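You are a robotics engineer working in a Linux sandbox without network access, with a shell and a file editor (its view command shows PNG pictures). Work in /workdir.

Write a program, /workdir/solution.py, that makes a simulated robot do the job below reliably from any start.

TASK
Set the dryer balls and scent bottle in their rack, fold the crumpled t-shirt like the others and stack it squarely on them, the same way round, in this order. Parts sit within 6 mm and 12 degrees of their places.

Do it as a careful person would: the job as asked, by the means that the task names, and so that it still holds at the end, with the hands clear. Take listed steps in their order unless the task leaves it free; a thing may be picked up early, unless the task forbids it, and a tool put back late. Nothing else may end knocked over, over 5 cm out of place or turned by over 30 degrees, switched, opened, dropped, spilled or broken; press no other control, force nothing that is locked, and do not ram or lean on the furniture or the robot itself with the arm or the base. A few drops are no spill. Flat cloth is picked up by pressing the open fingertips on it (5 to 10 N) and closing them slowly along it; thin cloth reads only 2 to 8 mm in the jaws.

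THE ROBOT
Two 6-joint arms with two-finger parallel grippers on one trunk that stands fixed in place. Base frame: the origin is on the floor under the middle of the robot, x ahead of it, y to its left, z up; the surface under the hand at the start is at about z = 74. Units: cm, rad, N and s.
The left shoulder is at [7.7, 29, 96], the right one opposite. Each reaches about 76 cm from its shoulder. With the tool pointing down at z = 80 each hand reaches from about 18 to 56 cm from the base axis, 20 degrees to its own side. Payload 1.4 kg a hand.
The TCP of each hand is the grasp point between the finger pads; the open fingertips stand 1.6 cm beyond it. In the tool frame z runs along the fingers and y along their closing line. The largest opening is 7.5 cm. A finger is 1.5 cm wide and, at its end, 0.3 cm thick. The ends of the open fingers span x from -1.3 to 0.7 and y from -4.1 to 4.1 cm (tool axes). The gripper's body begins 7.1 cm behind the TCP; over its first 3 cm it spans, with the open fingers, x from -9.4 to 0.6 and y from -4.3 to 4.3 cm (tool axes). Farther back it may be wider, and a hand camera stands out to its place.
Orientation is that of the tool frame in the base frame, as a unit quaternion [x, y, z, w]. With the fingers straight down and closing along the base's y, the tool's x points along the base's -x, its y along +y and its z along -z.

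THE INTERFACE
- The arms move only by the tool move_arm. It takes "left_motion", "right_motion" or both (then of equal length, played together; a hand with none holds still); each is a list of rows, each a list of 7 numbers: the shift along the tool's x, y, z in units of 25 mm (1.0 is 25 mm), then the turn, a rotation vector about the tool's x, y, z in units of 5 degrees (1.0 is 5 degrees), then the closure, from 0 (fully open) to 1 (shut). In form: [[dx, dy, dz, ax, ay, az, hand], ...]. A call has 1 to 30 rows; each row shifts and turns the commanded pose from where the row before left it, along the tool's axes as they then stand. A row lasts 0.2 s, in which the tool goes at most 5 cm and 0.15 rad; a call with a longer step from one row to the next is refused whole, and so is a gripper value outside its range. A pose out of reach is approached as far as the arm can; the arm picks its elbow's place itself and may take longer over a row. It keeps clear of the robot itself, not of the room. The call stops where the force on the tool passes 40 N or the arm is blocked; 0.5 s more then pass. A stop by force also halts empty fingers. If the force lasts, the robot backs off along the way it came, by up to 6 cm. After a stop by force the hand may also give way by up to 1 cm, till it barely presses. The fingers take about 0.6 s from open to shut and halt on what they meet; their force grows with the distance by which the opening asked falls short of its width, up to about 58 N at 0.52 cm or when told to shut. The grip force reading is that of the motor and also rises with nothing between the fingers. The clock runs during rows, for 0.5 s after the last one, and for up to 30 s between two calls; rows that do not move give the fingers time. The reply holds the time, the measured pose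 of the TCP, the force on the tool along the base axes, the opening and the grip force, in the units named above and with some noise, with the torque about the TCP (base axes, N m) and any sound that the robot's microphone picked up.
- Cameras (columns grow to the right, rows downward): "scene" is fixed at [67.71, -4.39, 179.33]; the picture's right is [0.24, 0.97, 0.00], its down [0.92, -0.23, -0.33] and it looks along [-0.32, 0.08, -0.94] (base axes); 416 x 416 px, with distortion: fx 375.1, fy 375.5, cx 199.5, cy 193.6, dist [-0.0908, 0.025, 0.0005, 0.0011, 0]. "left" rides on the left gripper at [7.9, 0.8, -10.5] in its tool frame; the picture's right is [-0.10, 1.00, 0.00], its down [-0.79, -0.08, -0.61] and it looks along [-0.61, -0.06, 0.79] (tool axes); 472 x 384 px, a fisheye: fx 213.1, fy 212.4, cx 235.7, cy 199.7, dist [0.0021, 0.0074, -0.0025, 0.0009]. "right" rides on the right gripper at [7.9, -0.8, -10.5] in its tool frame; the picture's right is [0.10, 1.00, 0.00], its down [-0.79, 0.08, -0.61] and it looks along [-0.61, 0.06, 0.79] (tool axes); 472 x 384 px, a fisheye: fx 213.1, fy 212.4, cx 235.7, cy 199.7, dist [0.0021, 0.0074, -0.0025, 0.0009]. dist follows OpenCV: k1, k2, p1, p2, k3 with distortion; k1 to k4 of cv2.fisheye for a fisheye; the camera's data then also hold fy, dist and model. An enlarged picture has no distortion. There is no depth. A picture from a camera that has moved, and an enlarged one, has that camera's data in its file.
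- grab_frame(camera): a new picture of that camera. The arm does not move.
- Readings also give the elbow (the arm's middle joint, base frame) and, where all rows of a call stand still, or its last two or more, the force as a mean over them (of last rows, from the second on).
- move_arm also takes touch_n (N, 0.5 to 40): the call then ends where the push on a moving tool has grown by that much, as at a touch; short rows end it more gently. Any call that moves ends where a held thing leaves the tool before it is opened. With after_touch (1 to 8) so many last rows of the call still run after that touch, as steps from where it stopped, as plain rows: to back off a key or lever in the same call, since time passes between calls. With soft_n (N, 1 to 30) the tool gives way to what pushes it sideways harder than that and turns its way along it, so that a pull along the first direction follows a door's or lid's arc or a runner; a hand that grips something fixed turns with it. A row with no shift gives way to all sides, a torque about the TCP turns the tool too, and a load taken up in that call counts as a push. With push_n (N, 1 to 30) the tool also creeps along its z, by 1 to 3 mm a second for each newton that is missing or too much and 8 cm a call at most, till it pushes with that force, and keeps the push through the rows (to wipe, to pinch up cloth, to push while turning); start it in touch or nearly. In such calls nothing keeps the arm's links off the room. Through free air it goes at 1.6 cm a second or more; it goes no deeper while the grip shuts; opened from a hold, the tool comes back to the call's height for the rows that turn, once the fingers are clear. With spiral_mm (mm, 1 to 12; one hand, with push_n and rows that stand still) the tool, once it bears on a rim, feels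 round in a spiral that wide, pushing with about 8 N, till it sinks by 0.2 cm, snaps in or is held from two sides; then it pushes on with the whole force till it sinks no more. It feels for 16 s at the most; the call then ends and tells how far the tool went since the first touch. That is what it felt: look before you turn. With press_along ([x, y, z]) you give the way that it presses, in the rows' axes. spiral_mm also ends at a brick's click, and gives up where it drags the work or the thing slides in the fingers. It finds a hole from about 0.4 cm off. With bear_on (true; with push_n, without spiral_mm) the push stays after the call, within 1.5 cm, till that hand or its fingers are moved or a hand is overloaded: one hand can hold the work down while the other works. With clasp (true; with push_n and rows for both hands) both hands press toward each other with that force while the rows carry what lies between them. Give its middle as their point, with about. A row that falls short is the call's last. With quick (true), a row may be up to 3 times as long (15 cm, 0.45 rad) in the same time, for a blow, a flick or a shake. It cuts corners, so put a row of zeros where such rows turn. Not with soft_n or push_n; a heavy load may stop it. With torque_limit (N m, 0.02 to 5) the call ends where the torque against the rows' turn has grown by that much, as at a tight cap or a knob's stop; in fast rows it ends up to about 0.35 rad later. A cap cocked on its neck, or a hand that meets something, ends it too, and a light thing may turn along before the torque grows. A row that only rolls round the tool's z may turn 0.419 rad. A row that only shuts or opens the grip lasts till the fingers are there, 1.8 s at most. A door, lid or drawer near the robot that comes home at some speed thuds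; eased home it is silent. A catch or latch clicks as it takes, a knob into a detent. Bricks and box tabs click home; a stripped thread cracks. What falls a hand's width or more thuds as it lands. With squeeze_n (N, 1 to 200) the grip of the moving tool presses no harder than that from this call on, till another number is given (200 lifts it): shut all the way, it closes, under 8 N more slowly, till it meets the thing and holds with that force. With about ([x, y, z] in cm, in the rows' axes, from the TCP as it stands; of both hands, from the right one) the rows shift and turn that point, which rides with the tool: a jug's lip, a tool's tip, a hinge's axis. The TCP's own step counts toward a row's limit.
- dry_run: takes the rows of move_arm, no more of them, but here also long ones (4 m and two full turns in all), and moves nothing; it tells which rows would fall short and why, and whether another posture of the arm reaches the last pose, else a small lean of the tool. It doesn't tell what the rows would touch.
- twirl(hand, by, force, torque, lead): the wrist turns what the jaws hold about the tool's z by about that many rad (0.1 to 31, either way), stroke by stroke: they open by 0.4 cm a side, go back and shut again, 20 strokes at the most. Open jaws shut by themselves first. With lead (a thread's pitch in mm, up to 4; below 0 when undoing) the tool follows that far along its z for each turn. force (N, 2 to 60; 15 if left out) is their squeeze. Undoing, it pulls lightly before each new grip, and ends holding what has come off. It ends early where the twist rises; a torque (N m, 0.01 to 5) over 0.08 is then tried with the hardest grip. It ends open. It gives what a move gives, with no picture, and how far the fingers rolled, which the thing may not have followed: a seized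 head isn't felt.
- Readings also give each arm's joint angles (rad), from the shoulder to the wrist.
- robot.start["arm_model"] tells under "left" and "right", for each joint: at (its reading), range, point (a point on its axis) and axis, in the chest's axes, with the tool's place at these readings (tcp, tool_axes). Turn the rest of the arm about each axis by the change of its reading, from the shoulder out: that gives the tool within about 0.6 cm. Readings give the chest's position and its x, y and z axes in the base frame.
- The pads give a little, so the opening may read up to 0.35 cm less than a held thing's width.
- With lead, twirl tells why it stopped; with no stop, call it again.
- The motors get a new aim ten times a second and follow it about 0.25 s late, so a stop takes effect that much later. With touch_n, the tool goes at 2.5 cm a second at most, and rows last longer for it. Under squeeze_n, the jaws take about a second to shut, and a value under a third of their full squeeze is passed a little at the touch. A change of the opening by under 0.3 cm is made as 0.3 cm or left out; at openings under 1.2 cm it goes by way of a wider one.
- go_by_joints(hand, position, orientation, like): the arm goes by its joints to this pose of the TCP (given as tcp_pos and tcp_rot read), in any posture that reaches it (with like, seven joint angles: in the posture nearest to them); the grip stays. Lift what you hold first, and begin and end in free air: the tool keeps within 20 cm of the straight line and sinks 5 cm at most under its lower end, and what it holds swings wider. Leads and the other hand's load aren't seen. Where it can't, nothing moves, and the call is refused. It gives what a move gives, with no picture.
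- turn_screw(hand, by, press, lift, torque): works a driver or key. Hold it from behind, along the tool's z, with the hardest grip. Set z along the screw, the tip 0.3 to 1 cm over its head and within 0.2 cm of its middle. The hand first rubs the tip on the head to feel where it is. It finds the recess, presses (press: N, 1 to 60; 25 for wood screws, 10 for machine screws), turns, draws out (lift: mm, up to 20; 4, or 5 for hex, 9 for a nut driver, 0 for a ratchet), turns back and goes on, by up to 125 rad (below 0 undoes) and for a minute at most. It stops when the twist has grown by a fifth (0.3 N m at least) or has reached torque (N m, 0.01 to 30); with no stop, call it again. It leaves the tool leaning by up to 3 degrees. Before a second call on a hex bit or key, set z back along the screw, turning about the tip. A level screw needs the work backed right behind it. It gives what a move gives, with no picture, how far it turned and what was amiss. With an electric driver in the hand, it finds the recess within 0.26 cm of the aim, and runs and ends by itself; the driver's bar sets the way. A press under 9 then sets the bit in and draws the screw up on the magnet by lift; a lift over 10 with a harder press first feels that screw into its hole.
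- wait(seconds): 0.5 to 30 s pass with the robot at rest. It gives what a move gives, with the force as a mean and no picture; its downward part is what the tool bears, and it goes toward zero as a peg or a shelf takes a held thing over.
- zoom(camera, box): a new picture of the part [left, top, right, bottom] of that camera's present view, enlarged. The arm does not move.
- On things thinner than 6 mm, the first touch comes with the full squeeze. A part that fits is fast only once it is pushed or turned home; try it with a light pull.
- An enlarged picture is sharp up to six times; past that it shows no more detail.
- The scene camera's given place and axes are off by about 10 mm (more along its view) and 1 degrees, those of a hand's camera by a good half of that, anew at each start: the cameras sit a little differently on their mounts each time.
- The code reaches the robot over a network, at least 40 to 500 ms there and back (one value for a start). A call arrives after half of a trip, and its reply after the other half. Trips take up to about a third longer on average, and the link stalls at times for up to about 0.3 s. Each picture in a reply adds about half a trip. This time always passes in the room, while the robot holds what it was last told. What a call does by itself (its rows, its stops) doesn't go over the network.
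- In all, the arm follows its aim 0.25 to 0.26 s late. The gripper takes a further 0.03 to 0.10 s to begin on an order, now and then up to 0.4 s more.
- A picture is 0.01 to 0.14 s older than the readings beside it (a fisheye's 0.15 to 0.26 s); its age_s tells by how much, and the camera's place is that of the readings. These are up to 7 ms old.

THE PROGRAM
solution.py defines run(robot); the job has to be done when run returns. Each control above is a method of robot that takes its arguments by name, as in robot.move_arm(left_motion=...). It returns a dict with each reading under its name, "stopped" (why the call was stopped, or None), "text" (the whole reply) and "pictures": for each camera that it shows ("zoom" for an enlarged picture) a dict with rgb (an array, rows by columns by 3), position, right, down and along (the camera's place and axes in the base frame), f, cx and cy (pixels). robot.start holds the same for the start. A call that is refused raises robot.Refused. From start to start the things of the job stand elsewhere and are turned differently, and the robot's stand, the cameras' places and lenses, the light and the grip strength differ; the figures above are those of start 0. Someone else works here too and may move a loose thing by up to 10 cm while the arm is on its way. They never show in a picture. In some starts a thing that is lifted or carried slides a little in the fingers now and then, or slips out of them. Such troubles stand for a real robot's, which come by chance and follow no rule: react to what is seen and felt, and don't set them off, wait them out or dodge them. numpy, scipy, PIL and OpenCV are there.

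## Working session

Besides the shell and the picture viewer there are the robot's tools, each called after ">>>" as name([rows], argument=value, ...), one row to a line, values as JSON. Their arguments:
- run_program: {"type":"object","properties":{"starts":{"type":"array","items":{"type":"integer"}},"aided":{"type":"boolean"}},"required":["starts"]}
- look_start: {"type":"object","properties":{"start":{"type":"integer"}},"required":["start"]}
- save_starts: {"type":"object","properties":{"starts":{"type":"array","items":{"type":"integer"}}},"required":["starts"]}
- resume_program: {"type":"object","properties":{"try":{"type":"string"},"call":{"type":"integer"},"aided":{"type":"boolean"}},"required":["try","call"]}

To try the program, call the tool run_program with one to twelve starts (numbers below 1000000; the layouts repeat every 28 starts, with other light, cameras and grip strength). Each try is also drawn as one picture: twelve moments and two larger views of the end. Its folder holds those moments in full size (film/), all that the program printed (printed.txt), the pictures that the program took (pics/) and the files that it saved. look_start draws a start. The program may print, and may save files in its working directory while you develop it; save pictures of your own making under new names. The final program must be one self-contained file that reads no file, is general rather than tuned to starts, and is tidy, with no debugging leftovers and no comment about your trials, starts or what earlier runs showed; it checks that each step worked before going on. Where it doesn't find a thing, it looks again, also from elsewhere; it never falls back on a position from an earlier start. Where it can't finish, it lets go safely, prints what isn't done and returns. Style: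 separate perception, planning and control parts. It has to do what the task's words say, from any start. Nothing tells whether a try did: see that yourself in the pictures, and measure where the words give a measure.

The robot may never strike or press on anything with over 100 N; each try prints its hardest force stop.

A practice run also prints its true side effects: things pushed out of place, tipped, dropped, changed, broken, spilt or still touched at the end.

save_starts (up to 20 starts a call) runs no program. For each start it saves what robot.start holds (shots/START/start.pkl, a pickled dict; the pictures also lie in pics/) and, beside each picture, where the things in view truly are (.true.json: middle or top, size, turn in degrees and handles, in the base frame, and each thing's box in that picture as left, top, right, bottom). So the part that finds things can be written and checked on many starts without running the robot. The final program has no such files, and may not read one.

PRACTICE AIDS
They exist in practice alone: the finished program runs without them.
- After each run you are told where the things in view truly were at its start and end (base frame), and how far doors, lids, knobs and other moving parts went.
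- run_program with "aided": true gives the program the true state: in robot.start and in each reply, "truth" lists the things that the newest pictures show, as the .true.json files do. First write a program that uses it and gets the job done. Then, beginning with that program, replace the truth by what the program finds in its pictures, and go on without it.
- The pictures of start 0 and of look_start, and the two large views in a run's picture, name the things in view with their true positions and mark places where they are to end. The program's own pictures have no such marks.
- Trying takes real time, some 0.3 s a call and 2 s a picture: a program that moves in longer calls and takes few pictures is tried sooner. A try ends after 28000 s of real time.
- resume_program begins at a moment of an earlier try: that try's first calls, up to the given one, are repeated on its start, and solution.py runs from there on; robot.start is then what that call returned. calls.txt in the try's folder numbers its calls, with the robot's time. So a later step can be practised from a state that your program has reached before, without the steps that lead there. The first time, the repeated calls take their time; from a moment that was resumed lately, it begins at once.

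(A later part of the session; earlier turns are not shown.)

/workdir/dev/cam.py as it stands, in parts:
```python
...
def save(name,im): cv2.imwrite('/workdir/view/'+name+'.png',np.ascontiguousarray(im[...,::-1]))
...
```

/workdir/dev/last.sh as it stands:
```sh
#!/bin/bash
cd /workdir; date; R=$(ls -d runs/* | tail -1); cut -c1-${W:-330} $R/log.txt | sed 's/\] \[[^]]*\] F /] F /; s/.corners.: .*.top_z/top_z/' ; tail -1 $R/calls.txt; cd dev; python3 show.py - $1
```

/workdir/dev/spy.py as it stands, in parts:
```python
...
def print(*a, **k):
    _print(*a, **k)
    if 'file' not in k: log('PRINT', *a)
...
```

```bash
cd /workdir; sed -n 276,295p src/e_plan_cloth.py; sed -n 1,25p src/b_see_cloth.py; python3 dev/sp.py 060; cat dev/pk.py dev/sv.py dev/judge.py dev/mock.py | head -150
```

```text
    def _folding_margins(self, world):
        """For the frame of the flat shirt."""
        cover = np.vstack([spaced(SHIRT_OUTLINE, 4.0)[0], list(itertools.product((12, 22, 32), (-8, 0, 8)))])
        yield self._room(world(cover))
        yield self._in_view(world(cover[::2]))
        yield world([(2.0, -NECK_GRIP), (2.0, NECK_GRIP)])[..., 0] - 26.0
        yield 2.0 * (world(SHOULDER_LINE)[..., 0] - self.table.near - 2.0)
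        yield self.table.far - world(cover[::2])[..., 0]
        for side in (1, -1):
            flap = world([(38.0, 15.0 * side), (38.0, 0.0)])
            yield np.max([((65.5, 69.5) - stretch(hand, flap)).min(axis=1, keepdims=True) for hand in SIDE], axis=0)
        for hand, side in SIDE.items():
            yield 73.0 - stretch(hand, world((LAY_TOWARD[0][0], side * SHOULDER_GRIP)))
            yield 66.0 - stretch(hand, world([(31.0, side * NECK_GRIP), (2.0, side * NECK_GRIP)]))
def mirrored(half):
    """A symmetric line, from its half on the side of +y, which begins in the middle."""
    half = np.array(half, float)
    return np.vstack([half[:0:-1] * (1, -1), half])


def spaced(corners, step):
    """Points at even steps along the line through the corners, and the normals to their right."""
    run = np.append(0.0, np.cumsum(length(np.diff(corners, axis=0))))
    places = np.linspace(0.0, run[-1], int(run[-1] / step) + 1)
    points = np.column_stack([np.interp(places, run, values) for values in corners.T])
    ahead = np.gradient(points, axis=0)
    return points, ahead[:, ::-1] * (1, -1) / length(ahead)[:, None]


# The flat shirt's frame has its origin between the tips of the collar and heads toward the hem.
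SHIRT_LENGTH, BODY_HALF = 42.5, 15.3
SHOULDER_LINE = mirrored([(1.3, 0.0), (0.9, 3.2), (0.0, 5.2), (1.1, 6.3), (2.3, 8.9), (4.6, 14.0)])
NOTCH, NOTCH_SCALES = mirrored([(1.3, 0.0), (0.9, 3.2), (0.0, 5.2), (1.1, 6.3)]), ((1.0, 1.0), (1.45, 0.95), (1.2, 0.88))
NECK_LINE = mirrored([(1.3, 0.0), (0.9, 3.2), (0.0, 5.2), (1.1, 6.3), (1.9, 8.0)])
SHIRT_OUTLINE = mirrored([(0.0, 0.0), (0.0, 5.2), (4.6, 14.0), (13.0, 23.0), (19.0, 20.0), (19.0, 16.0), (42.5, 15.3), (42.5, 0.0)])

# A folded shirt's frame has its origin in the middle and heads toward the collar.
FOLDED_OUTLINE = mirrored([(10.2, 0.0), (10.5, 3.0), (11.3, 5.0), (10.1, 6.1), (9.0, 9.0), (0.0, 9.2), (-10.0, 8.6),
                           (-10.7, 5.0), (-11.0, 0.0)])
== 0 >320/.33/2.6 p>1256/.06/1.1 Sp>1361/.06/0.3   F302 halfp pkg[Done.]
== 2 >333/.30/2.5 p>1157/.08/1.3 Sp>1321/.07/0.5  F493 halfp pkg[size, not square.]>397/.24/2.5^ pt>586/.31/2.2^ pt>1278/.29/0.8 Hp[nocloth]>1288/.26/0.8 Hp[nocloth]>1290/.25/0.8 p[short][short]>1295/.25/0.7 Hp>1259/.10/0.7^ SSSHp>1232/.09/0.5^ Sp>1201/.35/1.4 p>1388/.05/0.7 Sp>1405/.09/0.6   F1002[CRASH TimeoutError('ca]
== 3 >331/.30/2.5 p[nocloth]>329/.33/2.5 p>1211/.05/1.3 Sp>1429/.07/0.6   F414 halfp! pkg[Done.]
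== 5 >337/.30/2.5 T>426/.27/2.8 T>481/.31/2.5 p[nocloth]>484/.31/2.5 pt>1023/.12/1.5^ SSSp>1383/.19/0.8 SSSHpt>1232/.16/0.8^ SSSHp>1187/.38/0.8 Hpt>1346/.18/0.7^ SSSHpt>1265/.28/0.7 Hp[short][short][short][short]>1265/.28/0.6 Hp[short]>1266/.30/0.7 p>1325/.12/0.5^ SSSHpt>1266/.14/0.9 SSST>1255/.10/0.9 SSST>1244/.11/0.7 SSSHpt>1225/.24/1.0^  p[CRASH TimeoutError('ca]
== 7 >333/.31/2.5 p>1183/.08/1.3 Sp>1339/.13/0.7 Sp>1428/.14/0.4   F369 halfp pkg[Done.]
== 9 >333/.32/2.5 p>1087/.11/1.2 Sp>1366/.07/0.3   F389 halfp pkg[Done.]
== 11 >336/.33/2.5 p>1176/.08/1.4 Sp>1401/.08/0.5  F747 halfp pkg[size, collar not in th]>528/.11/2.5^ pt>538/.29/2.4 pt>1078/.35/1.1 p>979/.29/1.7  p[CRASH TimeoutError('ca]
== 13 >332/.35/2.5 p>1193/.06/1.3 Sp>1371/.05/0.5  F329 halfp pkg[size.]>388/.27/2.5^ pt>561/.25/2.5 pt>1063/.34/1.3 p>981/.35/1.9 pt>1294/.36/0.9 p>1052/.42/1.6 pt>1244/.39/0.7 Hp>1388/.07/0.3^ SSSHp>1287/.11/0.5^ Sp>1110/.35/1.7 p>1113/.32/1.5 p>1208/.38/0.8 Hp>1143/.10/1.2^ SSSp>1237/.10/1.0 Sp>1312/.05/0.4   F1027[CRASH TimeoutError('ca]
== 16 >328/.31/2.5 p>1229/.07/1.1 Sp>1400/.07/0.4   F620 halfp pkg[Done.]
== 18 >324/.35/2.6 p>1066/.08/1.4 Sp>1376/.04/0.6  F495![stop] halfp pkg[size, not square, some]>434/.32/2.5^ pt>593/.16/2.3 p>1256/.35/0.4 Hp>1152/.09/1.3^ Sp>1099/.37/1.5 pt>723/.30/2.3^ p>1064/.23/1.4 pt>997/.24/1.4^ p>928/.15/1.9 Sp>1110/.16/0.9  Sp[CRASH TimeoutError('ca]
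== 20 >336/.31/2.6 p>1230/.08/1.2 Sp[nocloth]>1376/.16/0.5  F410 halfp pkg[size, not square, coll]>411/.34/2.5 p[nocloth]>400/.29/2.6^ pt>836/.34/2.0 p>1152/.32/1.3^ p>890/.15/2.0 Sp>1327/.13/0.5  F719[it is too wide.]>751/.19/2.2 SSSp![stop]>753/.23/2.3 p[short]>486/.28/2.5 pt>723/.31/2.3 pt>1118/.35/0.8 Hp>1148/.22/0.7^ Sp>1116/.21/1.1 Sp>1334/.32/0.6  Hp[CRASH TimeoutError('ca]
== 22 >333/.32/2.5 p![stop]>331/.31/2.5 p![stop]>333/.31/2.5 p>1255/.08/1.1 Sp>1389/.07/0.3  F382 halfp[nocloth][it does not lie stretc]>377/.20/2.5^ pt>559/.33/2.5 p[nocloth]>546/.30/2.5 pt>677/.33/2.3 pt>1031/.30/1.4^ pt>1206/.21/1.1 SSSpt>1135/.12/0.9^ SSSpt>1156/.28/1.1 pt>1108/.37/0.9^ pt>943/.39/1.7 p>881/.13/1.7^  SSSp[CRASH TimeoutError('ca]
import sys
from lib import *
# pk.py run/start ... : flat shirt, strip, hanging neck, package, in the strip's frame
def topview(v, F, z, lo=-6, hi=50, half=26, s=5):
    a=hi-(np.arange((hi-lo)*s)+.5)/s; b=half-(np.arange(2*half*s)+.5)/s; P=F.world(np.stack(np.meshgrid(a,b,indexing='ij'),-1)); uv=v.pixels(at(P,z)).astype(np.float32)
    im=cv2.remap(v.rgb,uv[...,0],uv[...,1],cv2.INTER_CUBIC); im=(255*(im/255.)**.7).astype(np.uint8)
    for y in (-9.45,9.45): im[::4,int((half-y)*s)]=255
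    return im
ims=[]
for r in sys.argv[1:]:
    r,_,k=r.partition(':'); k=int(k or 0)
    L=open('/workdir/runs/'+r.replace('/','_start')+'/log.txt').read().splitlines()
    i=[i for i,l in enumerate(L) if ' package ' in l][k]; j=max(j for j in range(i) if ' half [' in L[j]); f=max(f for f in range(j) if ' shirt [' in L[f])
    st=max(f for f in range(j) if ' strip [' in L[f]); hm=[h for h in range(j,i) if ' hem ' in L[h] and 'aside' in L[h]][-1]
    x,y,h=map(float,re.findall(r'-?\d+\.?\d*',L[j].split('half')[1])[:3]); F=Frame((x,y),h); n=lambda q:int(L[q].split()[0])
    row=[topview(zoomview(r,n(f)),F,74.4),topview(zoomview(r,n(st)),F,74.6,half=14),topview(zoomview(r,n(hm)),F,74.6,half=14),topview(zoomview(r,n(i)),F,75,half=16)]
    cv2.putText(row[0],r,(4,14),0,.5,(255,255,0)); ims.append(np.hstack(row))
cam.save('a',cam.grid(ims,2))
# sv.py RUN/START:k,k ... : the shirt at the k-th look of the spreading
exec(open('/workdir/dev/lib.py').read())
import sys
ims=[]; n=5
for a in sys.argv[1:]:
    if a.startswith('n='): n=int(a[2:]); continue
    r,ks=a.split(':')
    L=[l for l in open('/workdir/runs/'+r.replace('/','_start')+'/log.txt') if re.search(r'^\d+ +[\d.]+ shirt \[',l)]
    for k in map(int,ks.split(',')):
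        l=L[k]; call=int(l.split()[0]); c=np.array(re.search(r'shirt \[(.*?)\]',l)[1].split(),float)
        v=zoomview(r,call); plan=Plan(v,c,29,CLOTH_Z,0.19); im=show(plan); im=(255*(im/255.)**.7).astype(np.uint8)
        m=re.search(r'area (\d+) collar \[.*?\] (-?\d+) ([\d.]+) body \[.*?\] (-?\d+) ([\d.]+)',l)
        cv2.putText(im,f'{r}:{k} {m[1]} {m[3]} {m[5]}',(4,14),0,.45,(255,255,0)); ims.append(im)
cam.save('a',cam.grid(ims,min(n,len(ims))))
import sys
from lib import *
# judge.py run/start ... : the package on the table, then the pile before and after, seen from above in the pile's true frame
def topview(v, F, z, half=19, s=6):
    g=(half-(np.arange(2*half*s)+.5)/s); P=F.world(np.stack(np.meshgrid(g,g,indexing='ij'),-1)); uv=v.pixels(at(P,z)).astype(np.float32)
    im=cv2.remap(v.rgb,uv[...,0],uv[...,1],cv2.INTER_CUBIC); im=(255*(im/255.)**.7).astype(np.uint8)
    for grow,c in ((0,(255,255,255)),(2.5,(255,0,0))):
        a,b=np.array(PILE_SIZE)/2+grow; cv2.rectangle(im,(int((half-b)*s),int((half-a)*s)),(int((half+b)*s),int((half+a)*s)),c,1)
    return im
ims=[]
for r in sys.argv[1:]:
    V=views(r); L=open('/workdir/runs/'+r.replace('/','_start')+'/log.txt').read().splitlines()
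    piles=[t for k in V for t in V[k][3] if 'folded' in t['name'] and 'lies_open' not in t and t['centre'][2]>76]
    if not piles or not [l for l in L if ' package ' in l]: continue
    F=Frame(piles[-1]['centre'],piles[-1]['yaw']+90); pk=[l for l in L if ' package ' in l][-1]; n=int(pk.split()[0])
    x,y,h=map(float,re.findall(r'-?\d+\.?\d*',pk.split('package')[1])[:3]); ks=sorted(V)
    row=[topview(getview(r,n),Frame((x,y),h),75.0)]
    hand=[k for k in ks if V[k][1]['fisheye']]; zs=[k for k in ks if not V[k][1]['fisheye']]
    row+=[topview(getview(r,zs[-1]),F,79.3),topview(getview(r,hand[-1]),F,79.3)]
    cv2.putText(row[0],r,(4,14),0,.5,(255,255,0)); ims+=row
cam.save('a',cam.grid(ims,6))
# smoke test of the cloth part with ideal arms and replayed pictures
import sys,os; os.chdir('/tmp'); sys.path.insert(0,'/workdir/dev')
exec(open("/workdir/dev/lib.py").read())
exec(open('/workdir/dev/spy.py').read().replace("open('log.txt', 'a')","sys.stdout"))
mark=keep=lambda *a:None
RUN='048/0'; line=[l for l in open('/workdir/runs/048_start0/marks.txt') if l.startswith('spread')][0]; state=eval(line.split(' ',2)[2])
class Fake:
    Refused=ValueError
    def __init__(s): s.start=cam.load(0); s.p=dict(state['arms']['aim']); s.o={h:7.5 for h in SIDE}
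    def r(s,**k):
        d=dict(stopped=None,time_s=0,text='every',pictures=s.start['pictures'])
        for h,(p,R) in s.p.items(): d.update({h+'_tcp_pos':[p[0],p[1],max(p[2],74-(R@FINGERTIP)[2])],h+'_tcp_rot':Rotation.from_matrix(R).as_quat(),h+'_opening':s.o[h],h+'_ft_force':[0,0,0],h+'_joint angles':[0]*7})
        return d
    def move_arm(s,**k):
        for h in SIDE:
            for row in k.get(h+'_motion',[]):
                assert length(row[:3])<=2 and length(row[3:6])*5<8.6 and len(k[h+'_motion'])<=30
                p,R=s.p[h]; s.p[h]=Pose(p+R@np.array(row[:3])*2.5,R@turn_about(np.radians(5)*np.array(row[3:6]))); s.o[h]=max(.2,7.5*(1-row[6]))
        return s.r()
    def dry_run(s,**k): assert len(k['left_motion'])<=30; return s.r()
    wait=grab_frame=go_by_joints=r
f=restore(Fake(),0,{k:{n:v for n,v in d.items() if n!='shakes'} for k,d in state.items()})
seq=iter(eval(sys.argv[1]) if len(sys.argv)>1 else [159,187,203,203,218,232,244,257]+[280]*9)
def look():
    n=next(seq); print('LOOK',n); return find_shirt(getview(RUN,n),(48,-8),36,f.place.pile)
f.place.look_at_shirt=look; f.eyes.zoom=lambda *a:getview(RUN,270); f.eyes.hand=lambda h:getview(RUN,303 if f.arms.aim['right'].pos[2]<0 else 277)
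f.hands.sight=lambda h,s,spot:spot; f.hands.keep=None; package_faults=lambda *a:{}; f.hands.miss=lambda *a:np.zeros(3); f.place.find_pile=lambda:None; f.place.look_at_pile=lambda *a:True
t=time.time(); _print(f.run(),time.time()-t)
```

```bash
cd /workdir/dev; python3 judge.py 060/0 060/3 060/7 060/9 060/16; for s in 0 3 7 9 16; do echo == $s; grep -E " package |direction|grip \[|ON PILE|jut| pile \[" ../runs/060_start$s/log.txt | tail -8 | cut -c1-230; done
```

```text
== 0
295 446.9    jut 0.9 duck [-5.1  0.3]
295 446.9 package [50.   0.2] 9.3 size [21.8 20.3] fill 0.90 TRUE c [48.9  0.  75.7] open 0.26 neck [60.4  1.9 74.7] top 78.1 wall 1212
297 449.9 pile [ 56.  -53.8] 360.6 match 0.90 1.00 TRUE-seen [0.2 0.1] -1.6
297 449.9    grip [-9.1 -7.7]
297 449.9    direction 22
311 473.9 held ON PILE centre [-0.8 -0.9] neck [10.  -1.7] corners [ 9.2 -9.2 10.4  6.4 -9.4  8.5 -8.6 -8.3] hem [ 8.5  5.4  6.4 -6.6]
315 478.8 over ON PILE centre [-0.7 -0.8] neck [10.  -1.7] corners [ 9.2 -9.2 10.4  6.5 -9.4  8.6 -9.6 -9.3] hem [ 8.6  5.6  6.5 -6.6]
317 481.7 end ON PILE centre [-0.7 -0.8] neck [10.  -1.7] corners [ 9.2 -9.2 10.4  6.5 -9.4  8.6 -9.6 -9.3] hem [ 8.6  5.6  6.5 -6.6]
== 3
415 570.7    jut 1.1 duck [-5.   0.5]
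415 570.7 package [53.2 -3.5] -0.1 size [22.1 20.5] fill 0.87 TRUE c [51.5 -2.6 75.4] open 0.25 neck [62.9 -3.5 74.9] top 77.8 wall 1507
417 573.4 pile [ 61.1 -54.4] 343.5 match 0.92 1.00 TRUE-seen [-0.2  1. ] 0.5
417 573.4    grip [-8.7 -8.7]
417 573.4    direction 24
430 597.1 held ON PILE centre [-1.5 -0. ] neck [ 9.8 -0.6] corners [ 10.6  -6.5   9.    8.1 -10.2   8.9  -7.6  -9.3] hem [ 7.8 -0.2  6.9 -5.1]
434 601.8 over ON PILE centre [-1.3  0.1] neck [ 9.9 -0.5] corners [ 10.7  -6.5   9.2   8.2 -10.    9.1  -9.4  -9.2] hem [ 8.  -0.2  7.  -5. ]
436 604.6 end ON PILE centre [-1.3  0.1] neck [ 9.9 -0.5] corners [ 10.7  -6.5   9.2   8.2 -10.    9.1  -9.4  -9.2] hem [ 8.  -0.2  7.  -5. ]
== 7
315 515.1    jut 0.5 duck [-6.  -0.3]
315 515.1 package [46.5 -1.4] -0.0 size [21.7 20.8] fill 0.90 TRUE c [45.8 -1.  75.6] open 0.26 neck [57.  -2.1 75.8] top 78.9 wall 1369
317 517.4 pile [ 39. -49.] 17.0 match 0.92 1.00 TRUE-seen [0.1 0.6] -1.0
317 517.4    grip [-9.  -8.3]
317 517.4    direction 28
330 539.8 held ON PILE centre [-0.7 -1.3] neck [ 9.8 -4.4] corners [ -7.2 -10.9  10.7  -8.6  11.1   7.   -8.8   8.4] hem [ 9.2 -0.7  9.5 -3.4]
334 544.3 over ON PILE centre [-0.6 -1.2] neck [ 9.8 -4.4] corners [-10.2  -8.5  10.7  -8.6  11.1   7.   -8.8   8.5] hem [ 9.2 -0.6  9.6 -3.4]
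336 546.6 end ON PILE centre [-0.6 -1.2] neck [ 9.8 -4.4] corners [-10.2  -8.5  10.7  -8.6  11.1   7.   -8.8   8.5] hem [ 9.2 -0.6  9.6 -3.4]
== 9
312 579.2    jut 0.4 duck [-4.7  0.9]
312 579.2 package [46.3  0.7] -4.0 size [21.3 19.9] fill 0.89 TRUE c [45.2  0.7 75.8] open 0.24 neck [56.2 -0.5 74.7] top 79.4 wall 1532
314 582.7 pile [ 35.7 -41.6] 357.3 match 0.85 1.00 TRUE-seen [ 0.8 -0.5] -1.3
314 582.7    grip [-8.6 -7.8]
314 582.7    direction 26
337 623.9 held ON PILE centre [-1.2 -1.8] neck [ 9.5 -3.9] corners [ 9.3 -9.4  7.8  8.4 -9.8  7.6 -8.2 -9.9] hem [ 8.2  1.2  5.7 -4.8]
341 630.4 over ON PILE centre [-1.1 -1.7] neck [ 9.7 -3.7] corners [  9.6  -9.2   7.9   8.4  -9.8   7.7 -10.   -9.7] hem [ 8.2  1.2  5.8 -4.7]
343 633.4 end ON PILE centre [-1.1 -1.7] neck [ 9.7 -3.7] corners [  9.6  -9.2   7.9   8.4  -9.8   7.7 -10.   -9.7] hem [ 8.2  1.2  5.8 -4.7]
== 16
547 762.1    jut 0.8 duck [-4.6 -0. ]
547 762.1 package [ 52.8 -15.3] 5.9 size [21.9 20.3] fill 0.88 TRUE c [ 51.7 -15.4  75.7] open 0.26 neck [ 62.9 -13.7  74.6] top 79.5 wall 1593
549 765.0 pile [ 56.1 -57. ] 9.0 match 0.96 1.00 TRUE-seen [ 0.1 -0.4] 1.0
549 765.0    grip [-9.2 -8.4]
549 765.0    direction 25
581 803.1 held ON PILE centre [ 0.2 -2.1] neck [11.2 -4.1] corners [ -8.4  -8.8  10.4 -10.2  12.2   6.1  -7.1   7.7] hem [10.5  1.4  9.4 -4. ]
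585 807.7 over ON PILE centre [ 0.4 -2. ] neck [11.3 -4.1] corners [ -8.9  -9.8  10.5 -10.2  12.3   6.2  -7.    7.9] hem [10.6  1.4  9.4 -4. ]
587 810.7 end ON PILE centre [ 0.4 -2. ] neck [11.3 -4.1] corners [ -8.9  -9.8  10.5 -10.2  12.3   6.2  -7.    7.9] hem [10.6  1.4  9.4 -4. ]
```

View /workdir/view/a.png

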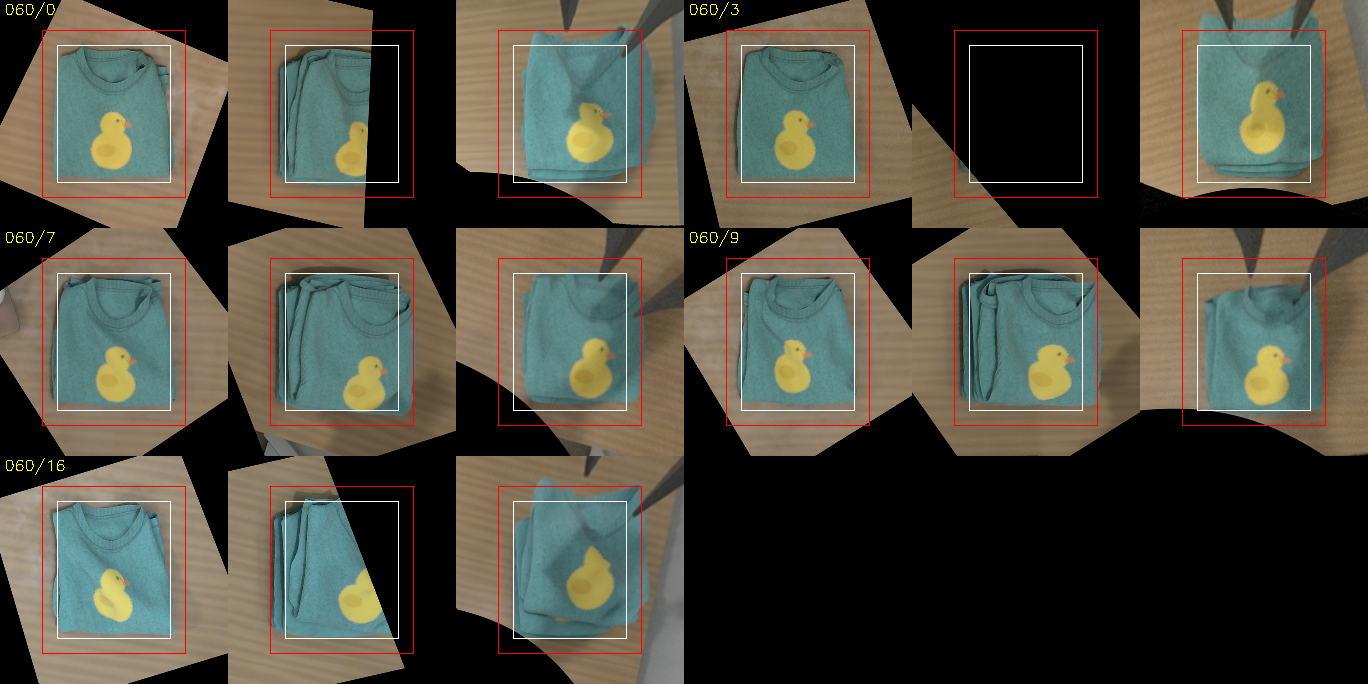

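```bash
cd /workdir; ls runs/060_start7 runs/060_start7/film; cat runs/060_start7/printed.txt | tail -30 | cut -c1-600; python3 - <<'E'
from PIL import Image
import glob
for s in (0,3,7,9,16):
    for f in glob.glob(f'/workdir/runs/060_start{s}/*.png')+glob.glob(f'/workdir/runs/060_start{s}/film/*')[-3:]: print(f, Image.open(f).size)
    break
E
cat dev/lib.py
```

```text
runs/060_start7:
calls.txt
film
film.png
log.txt
marks.txt
pics
printed.txt
solution.py
views.pkl

runs/060_start7/film:
00_0s.png
01_18s.png
02_58s.png
03_93s.png
04_133s.png
05_193s.png
06_252s.png
07_332s.png
08_395s.png
09_451s.png
10_500s.png
11_547s.png
Racking a ball: the ball is not where it was.
Done.
/workdir/runs/060_start0/film.png (1280, 1000)
/workdir/runs/060_start0/film/10_429s.png (640, 400)
/workdir/runs/060_start0/film/04_129s.png (640, 400)
/workdir/runs/060_start0/film/09_383s.png (640, 400)
import glob,numpy as np
np.set_printoptions(precision=2,suppress=True,linewidth=220)
for _f in sorted(glob.glob('/workdir/src/*.py')): exec(compile(open(_f).read(),_f,'exec'))
import cam,pickle,json,time
def show(plan,*marks,vals=None,s=1):
    L=np.stack([plan.light+plan.warm/3-plan.green/3,plan.light+plan.warm/3+plan.green*2/3,plan.light-plan.warm*2/3-plan.green/3],-1)+np.array([4.95,4.77,4.5])
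    im=np.clip(np.exp(L),0,255).astype(np.uint8) if vals is None else np.repeat(np.uint8(np.clip(vals,0,1)*255)[...,None],3,-1)
    im[~plan.seen]//=3; im=cv2.resize(im,None,fx=s,fy=s)
    for k,m in enumerate(marks):
        for q in np.reshape(m,(-1,2)):
            i,j=((q-plan.origin)/plan.step+.5)*s; cv2.circle(im,(int(j),int(i)),2,[(255,0,0),(0,0,255),(255,255,0),(255,0,255)][k%4],-1)
    return im[::-1,::-1].copy()
def handview(i,e,h):
    s=cam.load(i); tool=Pose(np.array(s[h+'_tcp_pos']),Rotation.from_quat(s[h+'_tcp_rot']).as_matrix())
    v=View(s['pictures'][h]); ME=mount_error(v,tool); W=wood_tone(v)
    tool=Pose(*e['pose'][h]); v=View(e['pic'],W); v.position=v.position+tool.rot@ME; v.tool=tool; v.opening=e['opening'][h]
    return v
def draw(v,rgb,*sets,s=2,box=None):
    im=cv2.resize((255*(rgb/255.)**.75).astype(np.uint8),None,fx=s,fy=s,interpolation=cv2.INTER_CUBIC)
    for k,P in enumerate(sets):
        for u in v.pixels(P).reshape(-1,2):
            if np.abs(u).max()<2000: cv2.circle(im,tuple(np.int32((u+.5)*s)),1,[(0,255,0),(255,0,0),(0,0,255)][k],-1)
    return im
log=lambda *a:None
def views(run):
    out={}; f=open('/workdir/runs/'+run.replace('/','_start')+'/views.pkl','rb')
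    while True:
        try: r=pickle.load(f); out[r[0]]=r
        except EOFError: return out
def getview(run,call):
    V=views(run); n,d,wood,truth=V[max(k for k in V if k<=call)]; p=cam.loadpic(cam.picfile(run,n)); v=View(p,wood); vars(v).update(d); v.rgb=p['rgb']; v.truth=truth
    if v.tool is not None: v.tool=Pose(*v.tool)
    return v

def zoomview(run,call):
    V=views(run); return getview(run,max(k for k in V if k<=call and V[k][1]['tool'] is None and 'zoom' in cam.picfile(run,k)))
def looks(run): return [l for l in open('/workdir/runs/'+run.replace('/','_start')+'/log.txt') if re.search(r'^\d+ +[\d.]+ shirt \[',l)]
```

```bash
cd /workdir; python3 - <<'E'
from PIL import Image
import numpy as np
ims=[Image.open(f'/workdir/runs/060_start{s}/film.png').convert('RGB').crop((0,600,1280,1000)) for s in (7,9,16)]
out=Image.new('RGB',(1280,1200))
for k,i in enumerate(ims): out.paste(i,(0,400*k))
out.save('view/b.png')
E
```

```text
(no output)
```

View /workdir/view/b.png

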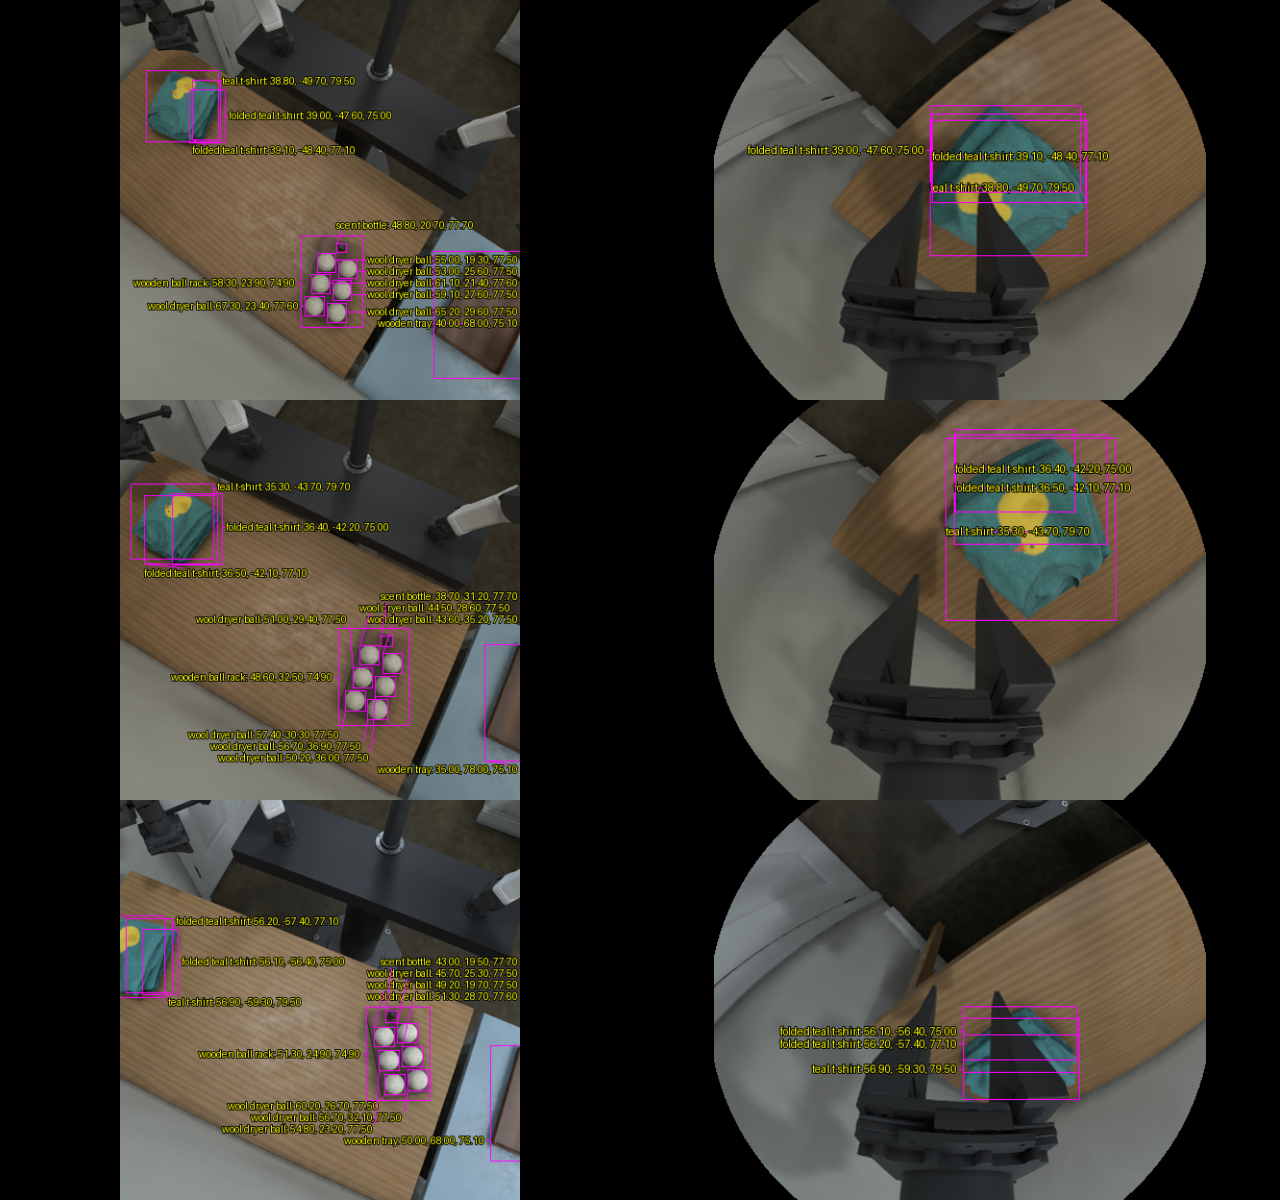

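```bash
cd /workdir/dev; python3 pk.py 060/0 060/3 060/7 060/9 060/16 060/2 060/13 060/18; for s in 0 7 9; do grep -E " strip \[|crease|width" ../runs/060_start$s/log.txt | sed 's/TRUE.*//' | cut -c1-200; echo; done
```

```text
203 302.0 strip [27.4 -4.6] [-15.8 -20.5 -20.  -15.7 -15.8 -15.7 -14.4] [16.8 20.6 20.6 15.9 15.9 15.5 14.6] 
212 319.1    crease 8.4 held [38.9  4.2] [41] [7.6]
217 331.9 strip [28.2 -3.5] [-16.6 -21.8 -20.5 -16.1 -16.1 -15.7 -14.3] [15.4 20.4 19.4 13.1 11.2  9.9  9.1] 
228 348.4    crease -7.7 held [36.1 -2.3] [] []
230 349.6    crease -7.7 held [36.1 -0.8] [33] [-7.1]
235 356.6 strip [28.7 -3.9] [-13.4 -18.1 -18.6 -10.2  -9.1  -7.1  -6.7] [15.6 20.8 19.8 13.3 11.7 10.3  9.3] 
244 372.1    crease 8.6 held [13.1 -1.7] [10 12 14 16 18 20] [9.  9.1 9.1 9.1 9.1 9.2]
247 374.1    crease 8.6 held [12.9 -2.5] [10 12 14 16 18 20] [8.8 8.7 8.7 8.7 8.7 8.9]
252 382.5 strip [28.6 -4.1] [-13.5 -17.7 -18.7 -10.1  -9.1  -7.2  -7.1] [ 8.9  9.2  9.2  9.3  9.6 10.1  9.4] 
261 398.1    crease -8.0 held [14.7  1.8] [ 6  8 10 12 14 16 18 20] [ -8.   -8.5  -8.7  -9.1  -9.6 -10.  -10.  -10.1]
263 399.4    crease -8.0 held [12.2  4.3] [ 6  8 10 12 14 16 18 20] [-7.4 -7.7 -7.9 -8.1 -8.3 -8.4 -8.6 -8.6]
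265 400.5    crease -8.0 held [10.7  4.4] [ 6  8 10 12 14 16 18 20] [-7.2 -7.5 -7.7 -7.7 -7.7 -7.8 -8.  -8. ]
270 407.5 strip [28.1 -3.8] [-7.9 -8.5 -8.7 -8.8 -8.6 -7.4 -7.2] [ 9.1  9.6  9.5  9.7  9.8 10.2  9.5] 
270 407.5    width -9.5 9.2

226 369.2 strip [25.5 -7.6] [-17.2 -21.  -21.2 -16.3 -16.3 -16.  -15.5] [15.9 21.5 20.  15.9 16.1 16.  15.8] 
235 387.0    crease 8.4 held [39.   3.4] [37 38 40 41] [9.  8.8 8.4 8.1]
240 394.7 strip [26.3 -6.7] [-17.8 -21.6 -21.3 -16.3 -16.4 -16.  -15.3] [13.5 20.3 21.  13.2 10.2  9.4  8.4] 
250 411.0    crease -7.7 held [36.6 -2.1] [] []
252 412.4    crease -7.7 held [36.6 -0.6] [] []
257 424.4 strip [26.6 -6.7] [-14.9 -19.5 -20.8 -10.8 -10.4  -9.   -8. ] [14.  20.7 20.6 13.  10.7  9.3  8.1] 
266 441.1    crease 8.6 held [14.5 -2.7] [ 6  8 10 12 14 16 18 20] [8.9 9.1 9.1 9.1 9.1 9.  9.  9.2]
269 443.2    crease 8.6 held [14.4 -3.6] [ 6  8 10 12 14 16 18 20] [8.7 8.7 8.9 8.9 8.7 8.6 8.6 8.8]
274 450.9 strip [26.7 -6.8] [-15.3 -19.4 -20.8 -10.7 -10.3  -9.   -8.1] [8.7 9.1 8.8 9.3 9.5 9.3 8. ] 
283 466.4    crease -8.3 held [15.   1.8] [18 20] [-10.1 -10.3]
285 467.9    crease -8.3 held [14.9  5.2] [14 16 18 20] [-8.1 -8.3 -8.5 -8.7]
290 474.9 strip [26.7 -6.4] [-7.5 -8.5 -9.  -9.5 -9.8 -9.2 -8.5] [8.6 9.1 9.1 9.4 9.6 9.3 8. ] 
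290 474.9    width -9.9 9.6

215 389.4 strip [25.3 -3.4] [-15.  -19.  -20.9 -14.9 -15.6 -15.6 -15.7] [15.3 18.7 19.  15.6 15.4 15.7 15.7] 
224 411.9    crease 8.4 held [38.8  3.6] [35 37 38 40 41] [8.8 8.7 8.8 8.6 8.5]
229 421.7 strip [26.3 -2.2] [-15.6 -20.1 -21.3 -15.2 -15.4 -15.5 -15.2] [14.1 17.9 19.1 12.5 10.6  9.3  9.3] 
238 440.3    crease -7.7 held [36.8 -2.4] [] []
241 443.5    crease -7.7 held [36.8 -0.9] [] []
246 452.2 strip [26.5 -2.3] [-14.  -18.8 -21.6 -10.7  -9.2  -8.3  -7.5] [14.1 17.8 19.4 12.3 10.6  9.5  9. ] 
255 472.1    crease 8.6 held [15.5  0.5] [ 6  8 10 12 14 16 18 20] [ 9.7  9.9  9.9  9.9  9.8 10.  10.2 10.4]
257 474.2    crease 8.6 held [14.9 -2. ] [ 6  8 10 12 14 16 18 20] [8.2 8.3 8.5 8.7 8.6 8.6 8.8 9. ]
262 483.3 strip [26.6 -2.4] [-14.2 -19.1 -20.9 -10.5  -9.2  -8.3  -7.4] [8.2 8.7 8.9 9.3 9.5 9.1 9.1] 
271 502.9    crease -8.5 held [15.3  2.2] [20] [-9.7]
273 505.1    crease -8.5 held [15.3  4.3] [20] [-8.2]
278 513.5 strip [26.7 -2.5] [-7.6 -8.1 -8.7 -9.2 -9.3 -8.4 -7.6] [8.2 8.6 8.8 9.5 9.5 9.1 9.1] 
278 513.5    width -9.5 9.4
```

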